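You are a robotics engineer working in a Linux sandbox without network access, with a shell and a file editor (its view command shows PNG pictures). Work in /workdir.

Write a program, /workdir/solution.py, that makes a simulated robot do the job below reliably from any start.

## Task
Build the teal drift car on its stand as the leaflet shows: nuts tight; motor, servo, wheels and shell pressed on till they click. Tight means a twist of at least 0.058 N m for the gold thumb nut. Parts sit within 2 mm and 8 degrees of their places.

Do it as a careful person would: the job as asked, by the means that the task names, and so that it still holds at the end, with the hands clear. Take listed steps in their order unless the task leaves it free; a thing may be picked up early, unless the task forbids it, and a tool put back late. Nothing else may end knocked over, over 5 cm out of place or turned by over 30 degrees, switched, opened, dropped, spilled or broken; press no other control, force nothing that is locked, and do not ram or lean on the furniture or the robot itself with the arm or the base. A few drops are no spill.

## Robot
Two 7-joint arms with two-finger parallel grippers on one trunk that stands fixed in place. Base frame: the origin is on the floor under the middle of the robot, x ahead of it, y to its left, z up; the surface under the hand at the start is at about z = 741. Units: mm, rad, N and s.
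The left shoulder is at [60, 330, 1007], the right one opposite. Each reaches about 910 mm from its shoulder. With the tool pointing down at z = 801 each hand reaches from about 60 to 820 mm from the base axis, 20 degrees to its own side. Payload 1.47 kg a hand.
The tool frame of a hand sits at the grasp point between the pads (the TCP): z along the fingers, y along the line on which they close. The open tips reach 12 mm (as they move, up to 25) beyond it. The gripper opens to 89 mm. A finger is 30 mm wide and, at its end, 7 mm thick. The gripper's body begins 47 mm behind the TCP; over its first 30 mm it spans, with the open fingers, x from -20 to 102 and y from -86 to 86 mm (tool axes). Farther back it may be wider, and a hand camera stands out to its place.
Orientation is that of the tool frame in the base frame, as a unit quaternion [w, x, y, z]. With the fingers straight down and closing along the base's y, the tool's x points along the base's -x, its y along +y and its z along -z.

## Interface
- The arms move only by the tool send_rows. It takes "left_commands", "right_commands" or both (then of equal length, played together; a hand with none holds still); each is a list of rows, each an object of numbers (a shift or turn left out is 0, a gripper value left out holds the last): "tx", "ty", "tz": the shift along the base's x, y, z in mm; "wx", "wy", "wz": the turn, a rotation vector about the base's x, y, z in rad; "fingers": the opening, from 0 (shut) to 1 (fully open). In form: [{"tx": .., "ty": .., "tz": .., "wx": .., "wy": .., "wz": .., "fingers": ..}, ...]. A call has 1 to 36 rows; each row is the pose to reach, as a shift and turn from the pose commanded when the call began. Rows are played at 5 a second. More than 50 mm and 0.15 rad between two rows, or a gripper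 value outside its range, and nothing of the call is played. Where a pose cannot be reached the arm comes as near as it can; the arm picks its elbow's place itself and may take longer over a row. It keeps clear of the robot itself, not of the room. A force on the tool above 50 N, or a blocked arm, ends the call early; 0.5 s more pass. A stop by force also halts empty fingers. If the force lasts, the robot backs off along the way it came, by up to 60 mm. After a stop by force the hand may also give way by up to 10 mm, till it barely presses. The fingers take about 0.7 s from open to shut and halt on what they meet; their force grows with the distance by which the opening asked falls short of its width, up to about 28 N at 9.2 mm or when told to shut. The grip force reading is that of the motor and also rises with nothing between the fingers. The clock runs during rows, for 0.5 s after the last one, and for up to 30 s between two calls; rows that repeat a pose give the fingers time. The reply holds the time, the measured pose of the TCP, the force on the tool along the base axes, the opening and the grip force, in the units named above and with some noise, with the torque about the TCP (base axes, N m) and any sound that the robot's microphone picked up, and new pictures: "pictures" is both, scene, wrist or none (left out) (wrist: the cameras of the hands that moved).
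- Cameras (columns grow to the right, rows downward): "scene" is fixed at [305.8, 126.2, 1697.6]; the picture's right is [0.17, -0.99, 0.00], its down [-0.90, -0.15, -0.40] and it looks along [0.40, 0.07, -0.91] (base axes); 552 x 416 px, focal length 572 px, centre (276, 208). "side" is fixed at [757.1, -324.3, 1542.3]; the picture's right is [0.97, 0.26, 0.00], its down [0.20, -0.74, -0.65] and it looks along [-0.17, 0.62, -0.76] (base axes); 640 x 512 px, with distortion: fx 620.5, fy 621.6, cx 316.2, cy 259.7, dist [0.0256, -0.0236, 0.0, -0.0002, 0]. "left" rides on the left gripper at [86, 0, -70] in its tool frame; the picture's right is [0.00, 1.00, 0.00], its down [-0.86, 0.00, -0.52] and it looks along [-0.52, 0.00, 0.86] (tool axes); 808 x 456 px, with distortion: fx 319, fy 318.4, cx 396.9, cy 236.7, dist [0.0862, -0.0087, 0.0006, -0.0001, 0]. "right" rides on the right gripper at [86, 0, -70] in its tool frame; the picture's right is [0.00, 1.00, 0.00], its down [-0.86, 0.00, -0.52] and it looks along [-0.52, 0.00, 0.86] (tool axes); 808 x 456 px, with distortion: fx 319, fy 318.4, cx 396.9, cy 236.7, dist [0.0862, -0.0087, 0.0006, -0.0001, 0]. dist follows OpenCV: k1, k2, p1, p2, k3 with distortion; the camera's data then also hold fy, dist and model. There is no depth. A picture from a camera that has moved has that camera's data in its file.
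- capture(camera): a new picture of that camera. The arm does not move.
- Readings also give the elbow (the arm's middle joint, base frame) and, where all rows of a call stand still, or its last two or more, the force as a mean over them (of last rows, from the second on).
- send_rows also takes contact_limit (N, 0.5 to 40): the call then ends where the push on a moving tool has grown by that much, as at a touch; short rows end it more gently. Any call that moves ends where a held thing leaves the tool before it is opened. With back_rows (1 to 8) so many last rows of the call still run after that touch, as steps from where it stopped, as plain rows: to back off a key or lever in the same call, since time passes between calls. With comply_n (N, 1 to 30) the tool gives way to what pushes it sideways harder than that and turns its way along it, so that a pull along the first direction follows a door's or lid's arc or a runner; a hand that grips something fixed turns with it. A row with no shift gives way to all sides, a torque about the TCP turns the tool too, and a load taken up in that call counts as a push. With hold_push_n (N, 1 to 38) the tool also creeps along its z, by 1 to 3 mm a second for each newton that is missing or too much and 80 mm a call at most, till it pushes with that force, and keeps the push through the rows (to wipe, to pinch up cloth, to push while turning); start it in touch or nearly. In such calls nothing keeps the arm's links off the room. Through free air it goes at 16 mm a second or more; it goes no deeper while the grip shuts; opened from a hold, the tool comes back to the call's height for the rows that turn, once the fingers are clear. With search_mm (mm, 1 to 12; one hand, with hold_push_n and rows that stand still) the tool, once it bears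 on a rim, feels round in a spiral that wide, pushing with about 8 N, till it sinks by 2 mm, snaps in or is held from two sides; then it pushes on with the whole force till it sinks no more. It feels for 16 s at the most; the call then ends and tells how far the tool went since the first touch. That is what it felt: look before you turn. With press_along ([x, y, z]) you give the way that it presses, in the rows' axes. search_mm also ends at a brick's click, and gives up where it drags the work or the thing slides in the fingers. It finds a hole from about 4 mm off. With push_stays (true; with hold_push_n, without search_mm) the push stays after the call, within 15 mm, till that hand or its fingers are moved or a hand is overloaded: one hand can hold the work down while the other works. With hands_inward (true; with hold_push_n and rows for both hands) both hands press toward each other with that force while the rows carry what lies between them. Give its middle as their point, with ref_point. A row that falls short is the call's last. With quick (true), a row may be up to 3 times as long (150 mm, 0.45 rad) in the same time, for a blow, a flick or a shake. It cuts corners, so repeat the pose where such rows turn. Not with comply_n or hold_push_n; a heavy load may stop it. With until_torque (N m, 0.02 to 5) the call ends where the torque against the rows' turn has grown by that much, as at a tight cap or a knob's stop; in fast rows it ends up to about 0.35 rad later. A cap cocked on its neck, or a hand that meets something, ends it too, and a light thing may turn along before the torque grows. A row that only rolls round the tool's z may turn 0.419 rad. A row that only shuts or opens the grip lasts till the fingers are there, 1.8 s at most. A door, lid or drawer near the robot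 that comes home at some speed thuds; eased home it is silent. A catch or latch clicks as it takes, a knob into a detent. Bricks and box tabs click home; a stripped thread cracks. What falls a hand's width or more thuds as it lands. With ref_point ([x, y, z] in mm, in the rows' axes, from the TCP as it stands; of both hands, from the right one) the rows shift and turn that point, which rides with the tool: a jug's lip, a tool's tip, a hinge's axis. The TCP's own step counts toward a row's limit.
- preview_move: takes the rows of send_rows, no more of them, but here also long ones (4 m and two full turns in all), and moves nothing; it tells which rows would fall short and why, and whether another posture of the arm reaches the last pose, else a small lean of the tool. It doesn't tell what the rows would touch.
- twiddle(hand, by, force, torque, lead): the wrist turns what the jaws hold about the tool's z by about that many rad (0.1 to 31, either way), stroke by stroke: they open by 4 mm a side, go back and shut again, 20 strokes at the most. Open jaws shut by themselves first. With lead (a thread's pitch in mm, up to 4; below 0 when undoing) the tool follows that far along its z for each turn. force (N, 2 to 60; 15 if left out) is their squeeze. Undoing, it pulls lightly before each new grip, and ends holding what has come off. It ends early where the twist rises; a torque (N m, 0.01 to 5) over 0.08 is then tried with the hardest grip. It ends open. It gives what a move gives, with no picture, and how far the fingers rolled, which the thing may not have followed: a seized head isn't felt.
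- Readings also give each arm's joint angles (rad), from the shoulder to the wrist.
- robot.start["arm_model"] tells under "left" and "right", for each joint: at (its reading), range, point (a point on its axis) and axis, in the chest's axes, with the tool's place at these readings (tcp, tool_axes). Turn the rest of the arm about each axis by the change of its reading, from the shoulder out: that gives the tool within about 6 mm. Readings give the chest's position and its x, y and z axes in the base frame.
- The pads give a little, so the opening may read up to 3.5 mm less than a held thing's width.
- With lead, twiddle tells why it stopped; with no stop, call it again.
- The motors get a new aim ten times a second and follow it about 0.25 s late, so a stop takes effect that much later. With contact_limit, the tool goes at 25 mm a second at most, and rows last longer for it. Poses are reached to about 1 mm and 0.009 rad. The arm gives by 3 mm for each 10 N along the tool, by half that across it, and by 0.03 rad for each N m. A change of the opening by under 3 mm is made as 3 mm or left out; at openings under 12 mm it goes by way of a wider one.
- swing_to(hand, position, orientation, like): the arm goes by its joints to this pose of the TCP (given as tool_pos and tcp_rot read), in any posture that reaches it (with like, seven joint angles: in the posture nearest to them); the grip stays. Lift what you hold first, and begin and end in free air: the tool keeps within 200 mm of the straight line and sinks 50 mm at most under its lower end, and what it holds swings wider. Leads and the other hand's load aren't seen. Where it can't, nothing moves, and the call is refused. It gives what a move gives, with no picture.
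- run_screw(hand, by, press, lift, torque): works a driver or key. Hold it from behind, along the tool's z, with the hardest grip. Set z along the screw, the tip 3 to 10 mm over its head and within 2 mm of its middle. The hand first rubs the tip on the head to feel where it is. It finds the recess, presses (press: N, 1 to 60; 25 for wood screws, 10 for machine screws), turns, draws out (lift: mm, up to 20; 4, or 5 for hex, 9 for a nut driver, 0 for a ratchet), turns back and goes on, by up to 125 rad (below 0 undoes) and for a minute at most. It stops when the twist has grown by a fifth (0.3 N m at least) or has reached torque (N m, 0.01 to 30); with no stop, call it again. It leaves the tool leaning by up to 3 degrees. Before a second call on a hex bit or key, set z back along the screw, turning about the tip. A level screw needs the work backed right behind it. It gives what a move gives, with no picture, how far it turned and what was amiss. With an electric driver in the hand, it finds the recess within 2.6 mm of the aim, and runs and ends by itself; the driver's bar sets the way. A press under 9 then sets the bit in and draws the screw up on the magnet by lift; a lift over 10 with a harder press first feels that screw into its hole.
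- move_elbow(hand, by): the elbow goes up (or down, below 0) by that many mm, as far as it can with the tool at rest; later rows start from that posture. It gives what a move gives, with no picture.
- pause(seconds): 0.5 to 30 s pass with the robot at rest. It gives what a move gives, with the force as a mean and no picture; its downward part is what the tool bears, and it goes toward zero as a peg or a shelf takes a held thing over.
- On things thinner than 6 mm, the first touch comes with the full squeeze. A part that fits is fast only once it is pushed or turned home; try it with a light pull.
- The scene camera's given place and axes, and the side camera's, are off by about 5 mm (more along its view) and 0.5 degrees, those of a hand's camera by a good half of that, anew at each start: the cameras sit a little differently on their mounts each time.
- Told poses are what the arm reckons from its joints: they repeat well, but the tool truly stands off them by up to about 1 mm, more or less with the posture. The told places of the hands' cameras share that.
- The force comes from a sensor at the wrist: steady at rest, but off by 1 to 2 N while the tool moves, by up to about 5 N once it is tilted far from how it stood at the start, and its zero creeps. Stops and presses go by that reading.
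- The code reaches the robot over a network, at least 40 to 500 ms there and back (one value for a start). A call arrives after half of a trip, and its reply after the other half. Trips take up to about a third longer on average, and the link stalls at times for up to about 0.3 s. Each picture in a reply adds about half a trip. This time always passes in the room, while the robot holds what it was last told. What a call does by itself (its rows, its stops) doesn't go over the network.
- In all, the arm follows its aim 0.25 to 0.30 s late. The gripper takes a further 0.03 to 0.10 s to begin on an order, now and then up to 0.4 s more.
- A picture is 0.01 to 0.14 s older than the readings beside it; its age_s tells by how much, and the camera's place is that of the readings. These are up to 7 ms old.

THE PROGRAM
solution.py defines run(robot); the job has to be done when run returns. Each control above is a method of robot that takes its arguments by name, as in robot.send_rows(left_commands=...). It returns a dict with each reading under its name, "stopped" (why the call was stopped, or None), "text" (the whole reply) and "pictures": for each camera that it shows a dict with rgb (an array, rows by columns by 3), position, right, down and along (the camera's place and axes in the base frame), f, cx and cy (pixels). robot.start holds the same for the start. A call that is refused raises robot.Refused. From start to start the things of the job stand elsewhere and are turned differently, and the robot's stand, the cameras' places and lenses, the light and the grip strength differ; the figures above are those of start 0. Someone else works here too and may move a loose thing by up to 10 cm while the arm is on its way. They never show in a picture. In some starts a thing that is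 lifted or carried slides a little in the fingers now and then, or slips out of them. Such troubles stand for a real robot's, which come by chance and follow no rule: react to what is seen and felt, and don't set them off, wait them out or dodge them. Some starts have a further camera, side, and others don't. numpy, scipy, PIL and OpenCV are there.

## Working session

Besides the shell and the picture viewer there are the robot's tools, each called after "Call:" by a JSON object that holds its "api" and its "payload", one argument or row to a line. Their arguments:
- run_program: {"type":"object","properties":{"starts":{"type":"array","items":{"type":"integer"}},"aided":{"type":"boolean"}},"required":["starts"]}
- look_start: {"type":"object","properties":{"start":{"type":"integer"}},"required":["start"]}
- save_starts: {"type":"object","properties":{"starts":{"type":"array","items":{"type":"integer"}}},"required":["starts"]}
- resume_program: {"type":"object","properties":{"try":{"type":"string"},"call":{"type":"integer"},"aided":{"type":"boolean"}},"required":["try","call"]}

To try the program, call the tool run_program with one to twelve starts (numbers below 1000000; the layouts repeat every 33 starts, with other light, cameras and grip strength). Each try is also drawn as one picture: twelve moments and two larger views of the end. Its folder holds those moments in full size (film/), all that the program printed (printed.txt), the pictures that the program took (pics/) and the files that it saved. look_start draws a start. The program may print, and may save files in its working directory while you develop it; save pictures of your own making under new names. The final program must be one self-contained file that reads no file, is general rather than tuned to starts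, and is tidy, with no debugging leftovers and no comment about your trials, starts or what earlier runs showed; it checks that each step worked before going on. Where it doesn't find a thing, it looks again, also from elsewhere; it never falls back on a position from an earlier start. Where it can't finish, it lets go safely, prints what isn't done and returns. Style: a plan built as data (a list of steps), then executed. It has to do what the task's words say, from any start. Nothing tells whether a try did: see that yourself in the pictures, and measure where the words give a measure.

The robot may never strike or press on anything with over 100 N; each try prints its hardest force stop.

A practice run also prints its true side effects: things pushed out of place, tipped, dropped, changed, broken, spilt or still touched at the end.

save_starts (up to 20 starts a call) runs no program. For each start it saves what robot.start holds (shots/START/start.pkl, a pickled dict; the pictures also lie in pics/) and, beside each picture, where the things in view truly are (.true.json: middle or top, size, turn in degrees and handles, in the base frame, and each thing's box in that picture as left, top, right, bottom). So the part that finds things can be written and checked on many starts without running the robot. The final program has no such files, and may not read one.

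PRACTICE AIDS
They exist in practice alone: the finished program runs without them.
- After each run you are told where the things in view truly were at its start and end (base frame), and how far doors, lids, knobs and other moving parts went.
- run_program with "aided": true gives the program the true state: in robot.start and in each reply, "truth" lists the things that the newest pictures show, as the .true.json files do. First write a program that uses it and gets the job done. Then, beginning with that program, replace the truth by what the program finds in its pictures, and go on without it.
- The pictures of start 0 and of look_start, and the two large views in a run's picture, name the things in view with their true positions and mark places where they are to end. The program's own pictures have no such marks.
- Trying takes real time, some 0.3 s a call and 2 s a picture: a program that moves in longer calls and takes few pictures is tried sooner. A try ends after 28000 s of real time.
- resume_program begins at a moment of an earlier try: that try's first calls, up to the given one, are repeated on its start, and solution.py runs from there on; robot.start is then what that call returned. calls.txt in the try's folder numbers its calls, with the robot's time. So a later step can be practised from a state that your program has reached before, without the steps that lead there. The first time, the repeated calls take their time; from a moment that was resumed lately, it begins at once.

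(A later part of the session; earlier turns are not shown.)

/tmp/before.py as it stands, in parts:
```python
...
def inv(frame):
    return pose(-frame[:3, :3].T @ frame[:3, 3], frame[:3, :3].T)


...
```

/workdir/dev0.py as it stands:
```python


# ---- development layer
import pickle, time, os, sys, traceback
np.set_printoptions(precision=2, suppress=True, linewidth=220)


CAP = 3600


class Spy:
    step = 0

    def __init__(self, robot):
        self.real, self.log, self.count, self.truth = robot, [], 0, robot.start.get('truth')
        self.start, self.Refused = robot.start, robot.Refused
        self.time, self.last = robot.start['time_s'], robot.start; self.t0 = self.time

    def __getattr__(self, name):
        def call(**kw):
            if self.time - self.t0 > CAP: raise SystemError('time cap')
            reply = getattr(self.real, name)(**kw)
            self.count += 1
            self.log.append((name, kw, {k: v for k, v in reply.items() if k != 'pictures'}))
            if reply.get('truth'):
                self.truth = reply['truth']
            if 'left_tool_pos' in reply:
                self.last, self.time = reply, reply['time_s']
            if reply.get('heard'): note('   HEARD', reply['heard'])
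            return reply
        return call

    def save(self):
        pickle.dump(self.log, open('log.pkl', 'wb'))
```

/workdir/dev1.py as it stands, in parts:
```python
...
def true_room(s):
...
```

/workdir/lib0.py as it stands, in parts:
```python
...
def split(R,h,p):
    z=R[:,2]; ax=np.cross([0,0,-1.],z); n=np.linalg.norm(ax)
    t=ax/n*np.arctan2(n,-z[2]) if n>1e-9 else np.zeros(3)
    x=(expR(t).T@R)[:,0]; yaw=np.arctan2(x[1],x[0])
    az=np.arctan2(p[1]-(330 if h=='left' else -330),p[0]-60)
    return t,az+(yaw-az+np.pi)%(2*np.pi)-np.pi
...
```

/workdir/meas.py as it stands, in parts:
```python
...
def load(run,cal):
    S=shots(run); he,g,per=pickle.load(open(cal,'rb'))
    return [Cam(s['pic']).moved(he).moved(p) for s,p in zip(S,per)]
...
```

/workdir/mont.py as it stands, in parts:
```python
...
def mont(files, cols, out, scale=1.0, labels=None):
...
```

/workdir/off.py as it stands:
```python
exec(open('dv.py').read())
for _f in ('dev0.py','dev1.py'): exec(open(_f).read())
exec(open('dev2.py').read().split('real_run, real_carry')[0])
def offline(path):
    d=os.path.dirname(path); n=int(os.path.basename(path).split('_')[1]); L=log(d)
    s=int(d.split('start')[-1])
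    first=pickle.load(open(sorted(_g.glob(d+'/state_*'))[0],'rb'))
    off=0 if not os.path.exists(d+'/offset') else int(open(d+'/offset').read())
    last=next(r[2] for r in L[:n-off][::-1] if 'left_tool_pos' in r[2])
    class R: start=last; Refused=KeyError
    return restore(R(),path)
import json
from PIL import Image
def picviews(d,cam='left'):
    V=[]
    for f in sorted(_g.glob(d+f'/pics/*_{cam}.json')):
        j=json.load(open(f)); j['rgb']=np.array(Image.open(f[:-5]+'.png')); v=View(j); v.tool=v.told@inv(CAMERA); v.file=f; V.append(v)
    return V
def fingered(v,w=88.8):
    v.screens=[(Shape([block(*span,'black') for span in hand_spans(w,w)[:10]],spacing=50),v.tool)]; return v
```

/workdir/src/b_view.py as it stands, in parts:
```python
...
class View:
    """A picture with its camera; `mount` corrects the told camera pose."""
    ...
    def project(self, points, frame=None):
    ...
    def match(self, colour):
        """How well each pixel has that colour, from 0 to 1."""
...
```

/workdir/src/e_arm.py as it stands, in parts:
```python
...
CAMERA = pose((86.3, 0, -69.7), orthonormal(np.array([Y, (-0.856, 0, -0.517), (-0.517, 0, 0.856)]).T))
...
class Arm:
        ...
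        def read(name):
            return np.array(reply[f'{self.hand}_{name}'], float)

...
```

Call:
{"api": "run_program", "payload": {
  "starts": [202,206,208,209,210,211,213,215]
}}

```text
start 202: the program ran to its end; ended at 1606 s after 693 calls; force stops 0; side effects: none; picture: runs/041_start202/film.png
truly, at the start (base frame, mm): green speed controller middle [519.0, 103.0, 747.0], turned 11.0 degrees; yellow battery middle [754.0, 68.0, 747.0], turned 42.0 degrees; pink foam bumper middle [566.0, 147.0, 747.0], turned -59.0 degrees; red top deck middle [759.0, -2.0, 754.0], turned -82.0 degrees; orange kit motor middle [627.0, 55.0, 750.0], turned 140.0 degrees; blue steering servo middle [649.0, 169.0, 749.0], turned -167.0 degrees; gold thumb nut middle [653.0, 280.0, 748.0], turned -140.0 degrees; gold thumb nut middle [559.0, 90.0, 748.0], turned 69.0 degrees; white-spoked kit wheel middle [547.0, 233.0, 758.0], turned -5.0 degrees; white-spoked kit wheel middle [591.0, 229.0, 758.0], turned -5.0 degrees; white-spoked kit wheel middle [537.0, -39.0, 758.0], turned -161.0 degrees; white-spoked kit wheel middle [579.0, -24.0, 758.0], turned -161.0 degrees; teal body shell middle [707.0, -74.0, 764.0], turned 84.0 degrees; wheel rack middle [557.0, -32.0, 746.0], turned -71.0 degrees; wheel rack middle [568.0, 231.0, 746.0], turned -95.0 degrees; kit chassis middle [655.0, 125.0, 810.0], turned -90.0 degrees
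truly, at the end (base frame, mm): green speed controller middle [668.0, 126.0, 804.0], turned 91.0 degrees; yellow battery middle [650.0, 125.0, 804.0], turned 91.0 degrees; pink foam bumper middle [588.0, 124.0, 804.0], turned -89.0 degrees; red top deck middle [660.0, 125.0, 812.0], turned -90.0 degrees; orange kit motor middle [718.0, 124.0, 807.0], turned -89.0 degrees; gold thumb nut middle [683.0, 126.0, 819.0], turned 118.0 degrees; gold thumb nut middle [636.0, 125.0, 819.0], turned 20.0 degrees; white-spoked kit wheel middle [609.0, 151.0, 806.0], turned 1.0 degrees; white-spoked kit wheel middle [700.0, 152.0, 806.0], turned -179.0 degrees; white-spoked kit wheel middle [701.0, 100.0, 806.0], turned -179.0 degrees; white-spoked kit wheel middle [610.0, 98.0, 806.0], turned -179.0 degrees; teal body shell middle [654.0, 125.0, 823.0], turned -90.0 degrees; wheel rack middle [570.0, 231.0, 746.0], turned -95.0 degrees; kit chassis middle [655.0, 125.0, 810.0], turned -89.0 degrees; green start lamp middle [540.0, -340.0, 755.0], turned -81.0 degrees; wheel rack middle [557.0, -32.0, 746.0], turned -71.0 degrees
press the servo in: the part slipped out of the fingers
press the rear left wheel on: the part slipped out of the fingers

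start 206: the program ran to its end; ended at 1243 s after 542 calls; force stops 0; side effects: none; picture: runs/041_start206/film.png
truly, at the start (base frame, mm): green speed controller middle [567.0, 162.0, 747.0], turned -148.0 degrees; yellow battery middle [751.0, 316.0, 747.0], turned 40.0 degrees; pink foam bumper middle [617.0, 64.0, 747.0], turned -83.0 degrees; red top deck middle [691.0, 35.0, 754.0], turned -108.0 degrees; orange kit motor middle [760.0, 240.0, 750.0], turned 171.0 degrees; blue steering servo middle [435.0, 181.0, 747.0], turned 35.0 degrees; gold thumb nut middle [426.0, -23.0, 746.0], turned -61.0 degrees; gold thumb nut middle [743.0, 128.0, 748.0], turned -8.0 degrees; white-spoked kit wheel middle [611.0, 244.0, 758.0], turned 2.0 degrees; white-spoked kit wheel middle [655.0, 245.0, 758.0], turned 2.0 degrees; white-spoked kit wheel middle [653.0, -62.0, 758.0], turned -175.0 degrees; white-spoked kit wheel middle [697.0, -58.0, 758.0], turned -175.0 degrees; teal body shell middle [624.0, -196.0, 764.0], turned -136.0 degrees; green start lamp middle [540.0, -340.0, 755.0], turned -81.0 degrees; wheel rack middle [675.0, -60.0, 746.0], turned -85.0 degrees; red start lamp middle [608.0, -310.0, 755.0], turned -84.0 degrees
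truly, at the end (base frame, mm): green speed controller middle [668.0, 125.0, 804.0], turned 90.0 degrees; yellow battery middle [650.0, 125.0, 804.0], turned 91.0 degrees; pink foam bumper middle [588.0, 124.0, 804.0], turned 91.0 degrees; red top deck middle [660.0, 125.0, 812.0], turned 90.0 degrees; orange kit motor middle [718.0, 123.0, 807.0], turned -89.0 degrees; blue steering servo middle [623.0, 125.0, 806.0], turned -90.0 degrees; gold thumb nut middle [636.0, 125.0, 819.0], turned 43.0 degrees; gold thumb nut middle [683.0, 125.0, 819.0], turned -178.0 degrees; white-spoked kit wheel middle [609.0, 151.0, 806.0], turned 0.0 degrees; white-spoked kit wheel middle [700.0, 151.0, 806.0], turned -180.0 degrees; white-spoked kit wheel middle [609.0, 98.0, 806.0], turned -180.0 degrees; white-spoked kit wheel middle [700.0, 99.0, 806.0], turned 0.0 degrees; teal body shell middle [654.0, 125.0, 823.0], turned -90.0 degrees; wheel rack middle [634.0, 245.0, 746.0], turned -88.0 degrees; blue gantry beam middle [552.0, -575.0, 755.0], turned -90.0 degrees; kit chassis middle [655.0, 125.0, 810.0], turned -90.0 degrees
set the battery in: the battery is not where it was

start 208: the program ran to its end; ended at 1102 s after 561 calls; force stops 0; side effects: none; picture: runs/041_start208/film.png
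truly, at the start (base frame, mm): green speed controller middle [742.0, 143.0, 747.0], turned 83.0 degrees; yellow battery middle [631.0, 383.0, 747.0], turned 174.0 degrees; pink foam bumper middle [726.0, 45.0, 747.0], turned 87.0 degrees; red top deck middle [761.0, -9.0, 754.0], turned -98.0 degrees; orange kit motor middle [432.0, 151.0, 748.0], turned 176.0 degrees; blue steering servo middle [558.0, 120.0, 749.0], turned 171.0 degrees; gold thumb nut middle [755.0, 105.0, 748.0], turned -89.0 degrees; gold thumb nut middle [622.0, -30.0, 748.0], turned 162.0 degrees; white-spoked kit wheel middle [548.0, 277.0, 758.0], turned -14.0 degrees; white-spoked kit wheel middle [591.0, 266.0, 758.0], turned -14.0 degrees; white-spoked kit wheel middle [626.0, 21.0, 758.0], turned -168.0 degrees; white-spoked kit wheel middle [669.0, 30.0, 758.0], turned -168.0 degrees; teal body shell middle [584.0, -143.0, 764.0], turned 95.0 degrees; wheel rack middle [569.0, 271.0, 746.0], turned -104.0 degrees; kit chassis middle [655.0, 125.0, 810.0], turned -90.0 degrees; green start lamp middle [540.0, -340.0, 755.0], turned -81.0 degrees
truly, at the end (base frame, mm): green speed controller middle [669.0, 125.0, 804.0], turned -89.0 degrees; yellow battery middle [650.0, 125.0, 804.0], turned -90.0 degrees; pink foam bumper middle [588.0, 126.0, 804.0], turned -90.0 degrees; red top deck middle [660.0, 126.0, 812.0], turned -90.0 degrees; orange kit motor middle [718.0, 123.0, 807.0], turned -90.0 degrees; blue steering servo middle [624.0, 125.0, 806.0], turned -90.0 degrees; gold thumb nut middle [683.0, 125.0, 819.0], turned 103.0 degrees; gold thumb nut middle [637.0, 125.0, 819.0], turned -83.0 degrees; white-spoked kit wheel middle [701.0, 152.0, 806.0], turned 180.0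 degrees; white-spoked kit wheel middle [610.0, 152.0, 806.0], turned 180.0 degrees; white-spoked kit wheel middle [610.0, 99.0, 806.0], turned 179.0 degrees; white-spoked kit wheel middle [701.0, 99.0, 806.0], turned 0.0 degrees; teal body shell middle [654.0, 125.0, 823.0], turned -90.0 degrees; wheel rack middle [571.0, 271.0, 746.0], turned -104.0 degrees; blue gantry beam middle [552.0, -575.0, 755.0], turned -90.0 degrees; kit chassis middle [656.0, 125.0, 810.0], turned -90.0 degrees
press the motor in: the motor is not where it was

start 209: the program ran to its end; ended at 1115 s after 558 calls; force stops 0; side effects: none; picture: runs/041_start209/film.png
truly, at the start (base frame, mm): green speed controller middle [758.0, 61.0, 747.0], turned -21.0 degrees; yellow battery middle [600.0, 371.0, 747.0], turned -100.0 degrees; pink foam bumper middle [479.0, 281.0, 746.0], turned 136.0 degrees; red top deck middle [783.0, 9.0, 754.0], turned -129.0 degrees; orange kit motor middle [780.0, -97.0, 750.0], turned -135.0 degrees; blue steering servo middle [611.0, 209.0, 749.0], turned 164.0 degrees; gold thumb nut middle [461.0, -6.0, 746.0], turned -99.0 degrees; gold thumb nut middle [721.0, -175.0, 748.0], turned 172.0 degrees; white-spoked kit wheel middle [578.0, 307.0, 758.0], turned -27.0 degrees; white-spoked kit wheel middle [617.0, 287.0, 758.0], turned -27.0 degrees; white-spoked kit wheel middle [586.0, 66.0, 758.0], turned 147.0 degrees; white-spoked kit wheel middle [623.0, 42.0, 758.0], turned 147.0 degrees; teal body shell middle [615.0, -95.0, 764.0], turned -3.0 degrees; wheel rack middle [597.0, 298.0, 746.0], turned -117.0 degrees; kit chassis middle [656.0, 125.0, 810.0], turned -90.0 degrees
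truly, at the end (base frame, mm): green speed controller middle [668.0, 125.0, 804.0], turned 91.0 degrees; yellow battery middle [650.0, 125.0, 804.0], turned 90.0 degrees; pink foam bumper middle [588.0, 124.0, 804.0], turned -89.0 degrees; red top deck middle [660.0, 125.0, 812.0], turned -90.0 degrees; orange kit motor middle [718.0, 124.0, 807.0], turned -89.0 degrees; blue steering servo middle [623.0, 125.0, 806.0], turned -89.0 degrees; gold thumb nut middle [636.0, 125.0, 819.0], turned -102.0 degrees; gold thumb nut middle [683.0, 125.0, 819.0], turned -143.0 degrees; white-spoked kit wheel middle [701.0, 99.0, 806.0], turned -179.0 degrees; white-spoked kit wheel middle [610.0, 98.0, 806.0], turned -179.0 degrees; white-spoked kit wheel middle [700.0, 152.0, 806.0], turned 1.0 degrees; white-spoked kit wheel middle [609.0, 151.0, 806.0], turned 1.0 degrees; teal body shell middle [654.0, 125.0, 823.0], turned -90.0 degrees; wheel rack middle [597.0, 298.0, 746.0], turned -117.0 degrees; blue gantry beam middle [552.0, -575.0, 755.0], turned -90.0 degrees; kit chassis middle [655.0, 125.0, 810.0], turned -89.0 degrees

start 210: the program ran to its end; ended at 1116 s after 566 calls; force stops 0; side effects: none; picture: runs/041_start210/film.png
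truly, at the start (base frame, mm): green speed controller middle [573.0, 151.0, 747.0], turned -146.0 degrees; yellow battery middle [629.0, 184.0, 747.0], turned 46.0 degrees; pink foam bumper middle [680.0, 386.0, 747.0], turned 61.0 degrees; red top deck middle [801.0, 91.0, 754.0], turned -85.0 degrees; orange kit motor middle [851.0, -15.0, 750.0], turned -91.0 degrees; blue steering servo middle [854.0, 232.0, 749.0], turned 88.0 degrees; gold thumb nut middle [803.0, 311.0, 748.0], turned 109.0 degrees; gold thumb nut middle [737.0, 272.0, 748.0], turned -131.0 degrees; white-spoked kit wheel middle [606.0, 332.0, 758.0], turned 3.0 degrees; white-spoked kit wheel middle [650.0, 334.0, 758.0], turned 3.0 degrees; white-spoked kit wheel middle [633.0, 122.0, 758.0], turned 153.0 degrees; white-spoked kit wheel middle [672.0, 103.0, 758.0], turned 153.0 degrees; teal body shell middle [678.0, -98.0, 764.0], turned 58.0 degrees; wheel rack middle [627.0, 333.0, 746.0], turned -87.0 degrees; kit chassis middle [706.0, 225.0, 810.0], turned -90.0 degrees; green start lamp middle [590.0, -240.0, 755.0], turned -81.0 degrees
truly, at the end (base frame, mm): green speed controller middle [718.0, 225.0, 804.0], turned 90.0 degrees; yellow battery middle [700.0, 225.0, 804.0], turned 90.0 degrees; pink foam bumper middle [638.0, 225.0, 804.0], turned -90.0 degrees; red top deck middle [709.0, 225.0, 812.0], turned -90.0 degrees; orange kit motor middle [768.0, 222.0, 807.0], turned -90.0 degrees; blue steering servo middle [673.0, 225.0, 806.0], turned -91.0 degrees; white-spoked kit wheel middle [659.0, 251.0, 806.0], turned 0.0 degrees; white-spoked kit wheel middle [750.0, 251.0, 806.0], turned 0.0 degrees; white-spoked kit wheel middle [659.0, 199.0, 806.0], turned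 0.0 degrees; white-spoked kit wheel middle [750.0, 199.0, 806.0], turned 0.0 degrees; teal body shell middle [704.0, 225.0, 823.0], turned -90.0 degrees; wheel rack middle [627.0, 333.0, 746.0], turned -87.0 degrees; blue gantry beam middle [602.0, -475.0, 755.0], turned -90.0 degrees; kit chassis middle [705.0, 225.0, 810.0], turned -90.0 degrees; wheel rack middle [652.0, 113.0, 746.0], turned -117.0 degrees

start 211: the program ran to its end; ended at 1275 s after 600 calls; force stops 0; side effects: none; picture: runs/041_start211/film.png
truly, at the start (base frame, mm): green speed controller middle [712.0, 328.0, 747.0], turned -93.0 degrees; yellow battery middle [719.0, 387.0, 747.0], turned 95.0 degrees; pink foam bumper middle [788.0, 212.0, 747.0], turned 34.0 degrees; red top deck middle [695.0, -3.0, 754.0], turned -86.0 degrees; orange kit motor middle [778.0, 125.0, 750.0], turned -47.0 degrees; blue steering servo middle [801.0, 276.0, 749.0], turned -127.0 degrees; gold thumb nut middle [820.0, 128.0, 748.0], turned 144.0 degrees; gold thumb nut middle [555.0, -3.0, 748.0], turned 117.0 degrees; white-spoked kit wheel middle [684.0, 234.0, 758.0], turned -30.0 degrees; white-spoked kit wheel middle [722.0, 212.0, 758.0], turned -30.0 degrees; white-spoked kit wheel middle [686.0, 68.0, 758.0], turned 167.0 degrees; white-spoked kit wheel middle [729.0, 58.0, 758.0], turned 167.0 degrees; teal body shell middle [709.0, -125.0, 764.0], turned -39.0 degrees; kit chassis middle [656.0, 125.0, 810.0], turned -90.0 degrees; wheel rack middle [702.0, 223.0, 746.0], turned -120.0 degrees
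truly, at the end (base frame, mm): green speed controller middle [668.0, 126.0, 804.0], turned -89.0 degrees; yellow battery middle [650.0, 125.0, 804.0], turned 91.0 degrees; pink foam bumper middle [588.0, 124.0, 804.0], turned 91.0 degrees; red top deck middle [659.0, 125.0, 812.0], turned 90.0 degrees; orange kit motor middle [718.0, 124.0, 807.0], turned -90.0 degrees; blue steering servo middle [623.0, 125.0, 806.0], turned -89.0 degrees; gold thumb nut middle [683.0, 125.0, 819.0], turned 138.0 degrees; gold thumb nut middle [636.0, 125.0, 819.0], turned 70.0 degrees; white-spoked kit wheel middle [700.0, 152.0, 806.0], turned 1.0 degrees; white-spoked kit wheel middle [610.0, 98.0, 806.0], turned 1.0 degrees; white-spoked kit wheel middle [609.0, 151.0, 806.0], turned 1.0 degrees; white-spoked kit wheel middle [701.0, 99.0, 806.0], turned 1.0 degrees; teal body shell middle [654.0, 125.0, 823.0], turned -90.0 degrees; kit chassis middle [655.0, 125.0, 810.0], turned -89.0 degrees; green start lamp middle [540.0, -340.0, 755.0], turned -81.0 degrees; wheel rack middle [704.0, 222.0, 746.0], turned -120.0 degrees
set the battery in: the battery is not where it was
press the shell on: something lies where the part was to be laid
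press the shell on: something lies where the part was to be laid

start 213: the program ran to its end; ended at 1250 s after 568 calls; force stops 0; side effects: none; picture: runs/041_start213/film.png
truly, at the start (base frame, mm): green speed controller middle [743.0, 428.0, 747.0], turned 60.0 degrees; yellow battery middle [767.0, 245.0, 747.0], turned -103.0 degrees; pink foam bumper middle [771.0, 373.0, 747.0], turned 158.0 degrees; red top deck middle [617.0, 36.0, 754.0], turned -51.0 degrees; orange kit motor middle [734.0, 318.0, 750.0], turned 57.0 degrees; blue steering servo middle [812.0, 123.0, 749.0], turned 173.0 degrees; gold thumb nut middle [726.0, -11.0, 748.0], turned -172.0 degrees; gold thumb nut middle [752.0, 35.0, 748.0], turned -173.0 degrees; white-spoked kit wheel middle [594.0, 253.0, 758.0], turned -30.0 degrees; white-spoked kit wheel middle [632.0, 231.0, 758.0], turned -30.0 degrees; white-spoked kit wheel middle [628.0, -37.0, 758.0], turned 147.0 degrees; white-spoked kit wheel middle [664.0, -61.0, 758.0], turned 147.0 degrees; teal body shell middle [603.0, -168.0, 764.0], turned 116.0 degrees; wheel rack middle [645.0, -48.0, 746.0], turned -123.0 degrees; deck rest middle [617.0, 36.0, 747.0], turned -51.0 degrees; kit chassis middle [655.0, 125.0, 810.0], turned -90.0 degrees
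truly, at the end (base frame, mm): green speed controller middle [669.0, 126.0, 804.0], turned -90.0 degrees; yellow battery middle [651.0, 126.0, 804.0], turned -90.0 degrees; pink foam bumper middle [588.0, 125.0, 804.0], turned 91.0 degrees; red top deck middle [660.0, 125.0, 812.0], turned 90.0 degrees; orange kit motor middle [718.0, 123.0, 807.0], turned -90.0 degrees; blue steering servo middle [624.0, 125.0, 806.0], turned -90.0 degrees; gold thumb nut middle [683.0, 125.0, 819.0], turned -140.0 degrees; gold thumb nut middle [637.0, 125.0, 819.0], turned 116.0 degrees; white-spoked kit wheel middle [701.0, 152.0, 806.0], turned -180.0 degrees; white-spoked kit wheel middle [610.0, 151.0, 806.0], turned -180.0 degrees; white-spoked kit wheel middle [610.0, 99.0, 806.0], turned -180.0 degrees; white-spoked kit wheel middle [701.0, 99.0, 806.0], turned 0.0 degrees; teal body shell middle [654.0, 125.0, 823.0], turned -90.0 degrees; wheel rack middle [614.0, 241.0, 746.0], turned -120.0 degrees; kit chassis middle [656.0, 125.0, 810.0], turned -90.0 degrees; green start lamp middle [540.0, -340.0, 755.0], turned -81.0 degrees

start 215: the program ran to its end; ended at 1518 s after 637 calls; force stops 0; side effects: none; picture: runs/041_start215/film.png
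truly, at the start (base frame, mm): green speed controller middle [650.0, 43.0, 747.0], turned 178.0 degrees; yellow battery middle [658.0, 193.0, 747.0], turned 139.0 degrees; pink foam bumper middle [781.0, -41.0, 747.0], turned -154.0 degrees; red top deck middle [718.0, 2.0, 754.0], turned -98.0 degrees; orange kit motor middle [581.0, 328.0, 750.0], turned 112.0 degrees; blue steering servo middle [570.0, 138.0, 749.0], turned 110.0 degrees; gold thumb nut middle [787.0, -96.0, 748.0], turned 45.0 degrees; gold thumb nut middle [767.0, 169.0, 748.0], turned -77.0 degrees; white-spoked kit wheel middle [538.0, 201.0, 758.0], turned -4.0 degrees; white-spoked kit wheel middle [581.0, 198.0, 758.0], turned -4.0 degrees; white-spoked kit wheel middle [541.0, 31.0, 758.0], turned 165.0 degrees; white-spoked kit wheel middle [584.0, 19.0, 758.0], turned 165.0 degrees; teal body shell middle [627.0, -106.0, 764.0], turned -108.0 degrees; wheel rack middle [559.0, 200.0, 746.0], turned -94.0 degrees; kit chassis middle [656.0, 125.0, 810.0], turned -90.0 degrees; green start lamp middle [540.0, -340.0, 755.0], turned -81.0 degrees
truly, at the end (base frame, mm): green speed controller middle [668.0, 126.0, 804.0], turned -90.0 degrees; yellow battery middle [650.0, 125.0, 804.0], turned 90.0 degrees; pink foam bumper middle [588.0, 125.0, 804.0], turned -90.0 degrees; red top deck middle [659.0, 125.0, 812.0], turned -90.0 degrees; orange kit motor middle [718.0, 123.0, 807.0], turned -90.0 degrees; blue steering servo middle [623.0, 125.0, 806.0], turned -90.0 degrees; gold thumb nut middle [683.0, 125.0, 819.0], turned -104.0 degrees; gold thumb nut middle [636.0, 125.0, 819.0], turned 96.0 degrees; white-spoked kit wheel middle [609.0, 99.0, 806.0], turned 180.0 degrees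; white-spoked kit wheel middle [700.0, 99.0, 806.0], turned 180.0 degrees; white-spoked kit wheel middle [609.0, 152.0, 806.0], turned 0.0 degrees; white-spoked kit wheel middle [700.0, 151.0, 806.0], turned 180.0 degrees; teal body shell middle [654.0, 125.0, 823.0], turned -90.0 degrees; wheel rack middle [559.0, 200.0, 746.0], turned -94.0 degrees; blue gantry beam middle [552.0, -575.0, 755.0], turned -90.0 degrees; kit chassis middle [655.0, 125.0, 810.0], turned -90.0 degrees
press the motor in: the part slipped out of the fingers
press the shell on: the shell is not where it was
```

```bash
cd /workdir && ls runs/041_start211 | head; ls runs/041_start211/pics | tail -40 | grep png | tr '\n' ' '; cat runs/041_start211/pics/$(ls runs/041_start211/pics | grep json | tail -1) | head -c 700; cat > t_end.py <<'EOF'
exec(open('off.py').read())
import json
def picview(f):
    d=json.load(open(f[:-3]+'json')); d['rgb']=cv2.imread(f)[:,:,::-1]; return View(d)
if __name__=='__main__':
    ims=[];labs=[]
    for d in sorted(_g.glob(sys.argv[1])):
        s=int(d.split('start')[-1]); car=true_room(s).car[:3,3]
        F=sorted(_g.glob(d+'/pics/*_left.png')); got=[]
        for f in F[::-1]:
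            v=picview(f); c=v.project(car+8*Z)
            if np.linalg.norm(v.eye-car)<190 and (abs(c-v.size/2)<(200,170)).all():
                teal=v.match('teal').mean()
                if teal<0.004: got.append(f)
            if len(got)==1: break
        for f in got:
            ims.append(gam(cv2.imread(f),.7)[:,110:700]); labs.append(f'{s} {f[-12:-9]}')
    mont(ims,3,'v/m.png',labels=labs)
EOF
python t_end.py 'runs/041_*'
```

```text
calls.txt
film
film.png
pics
printed.txt
solution.py
565_left.png 579_right.png 581_right.png 583_right.png 587_right.png 589_right.png 596_right.png 602_right.png 608_right.png 617_left.png 619_left.png 621_left.png 623_left.png 625_left.png 627_left.png 631_left.png 633_left.png 642_left.png 644_left.png 657_left.png {"position": [740.5, 126.4, 930.4], "right": [0.002, -1.0, 0.0045], "down": [-0.8549, 0.0007, 0.5187], "along": [-0.5187, -0.0048, -0.8549], "f": 319.0, "cx": 396.9, "cy": 236.7, "fy": 318.4, "dist": [0.0862, -0.0087, 0.0006, -0.0001, 0], "model": "radial", "age_s": 0.12}
```

View /workdir/v/m.png

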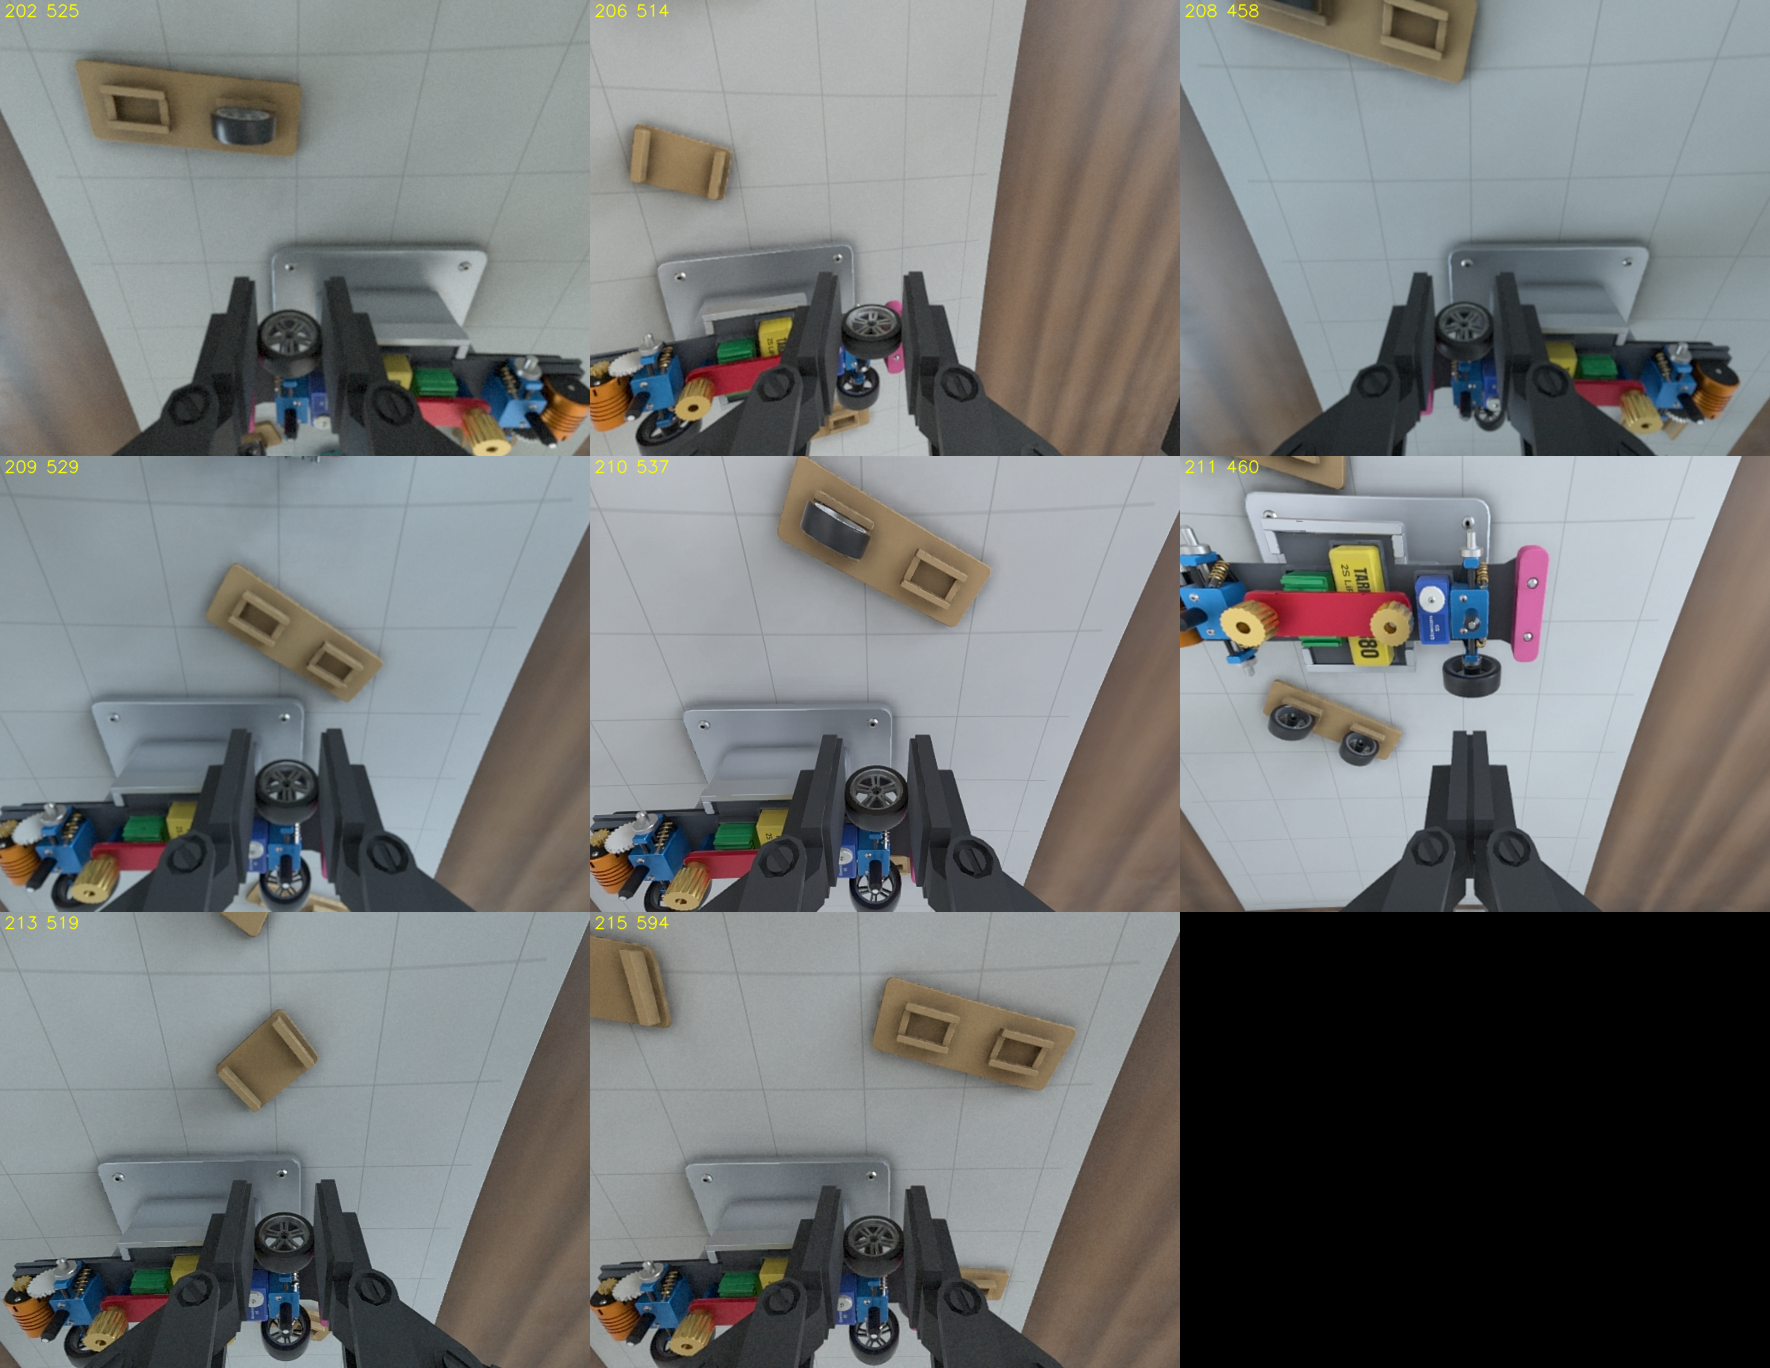

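```bash
cd /workdir && python - <<'EOF'
exec(open('t_end.py').read().split("if __name__")[0])
ims=[];labs=[]
for s in (202,210):
    d=f'runs/041_start{s}'; car=true_room(s).car[:3,3]; got=[]
    for f in sorted(_g.glob(d+'/pics/*_left.png'))[::-1]:
        v=picview(f); c=v.project(car+8*Z)
        if np.linalg.norm(v.eye-car)<260 and (abs(c-v.size/2)<(330,100)).all() and v.match('teal')[100:350,250:550].mean()<0.01: got.append(f)
        if len(got)==2: break
    for f in got: ims.append(gam(cv2.imread(f),.7)[:,110:700]); labs.append(f'{s} {f[-12:-9]}')
for n in (587,589,596,602,608):
    f=f'runs/041_start211/pics/{n}_right.png'; ims.append(gam(cv2.imread(f),.7)[:,110:700]); labs.append(f'211 {n}'); print(n,(picview(f).told@inv(CAMERA))[:3,3])
mont(ims,3,'v/m.png',labels=labs)
EOF
tail -90 runs/041_start211/calls.txt | head -50 | tr '\n' ';'
```

```text
587 [ 710.41 -125.21  811.63]
589 [ 709.16 -125.31  778.7 ]
596 [ 550.17 -104.83  812.13]
602 [ 550.34 -105.64  812.27]
608 [ 549.8  -104.62  812.  ]
511 1120.9 s send_rows;512 1122.4 s send_rows;513 1123.8 s send_rows;514 1125.1 s send_rows;515 1126.5 s send_rows;516 1127.8 s send_rows;517 1130.4 s send_rows;518 1131.5 s send_rows;519 1133.9 s send_rows;520 1139.5 s swing_to;521 1143.1 s swing_to;522 1143.3 s capture;523 1148.0 s swing_to;524 1148.2 s capture;525 1153.6 s swing_to;526 1153.8 s capture;527 1156.2 s send_rows;528 1160.2 s swing_to;529 1161.4 s swing_to;530 1161.6 s capture;531 1164.5 s send_rows;532 1164.7 s capture;533 1166.4 s send_rows;534 1168.3 s send_rows;535 1170.4 s send_rows;536 1171.7 s swing_to;537 1172.9 s swing_to;538 1174.3 s swing_to;539 1174.5 s capture;540 1177.5 s send_rows;541 1179.0 s send_rows;542 1180.6 s send_rows;543 1182.8 s send_rows;544 1183.9 s swing_to;545 1184.2 s capture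;546 1187.2 s send_rows;547 1188.6 s send_rows;548 1190.2 s send_rows;549 1192.4 s send_rows;550 1193.5 s swing_to;551 1193.7 s capture;552 1196.6 s send_rows;553 1198.1 s send_rows;554 1199.5 s send_rows;555 1201.5 s send_rows;556 1203.8 s swing_to;557 1205.5 s send_rows;558 1207.5 s swing_to;559 1207.7 s capture;560 1209.6 s swing_to;
```

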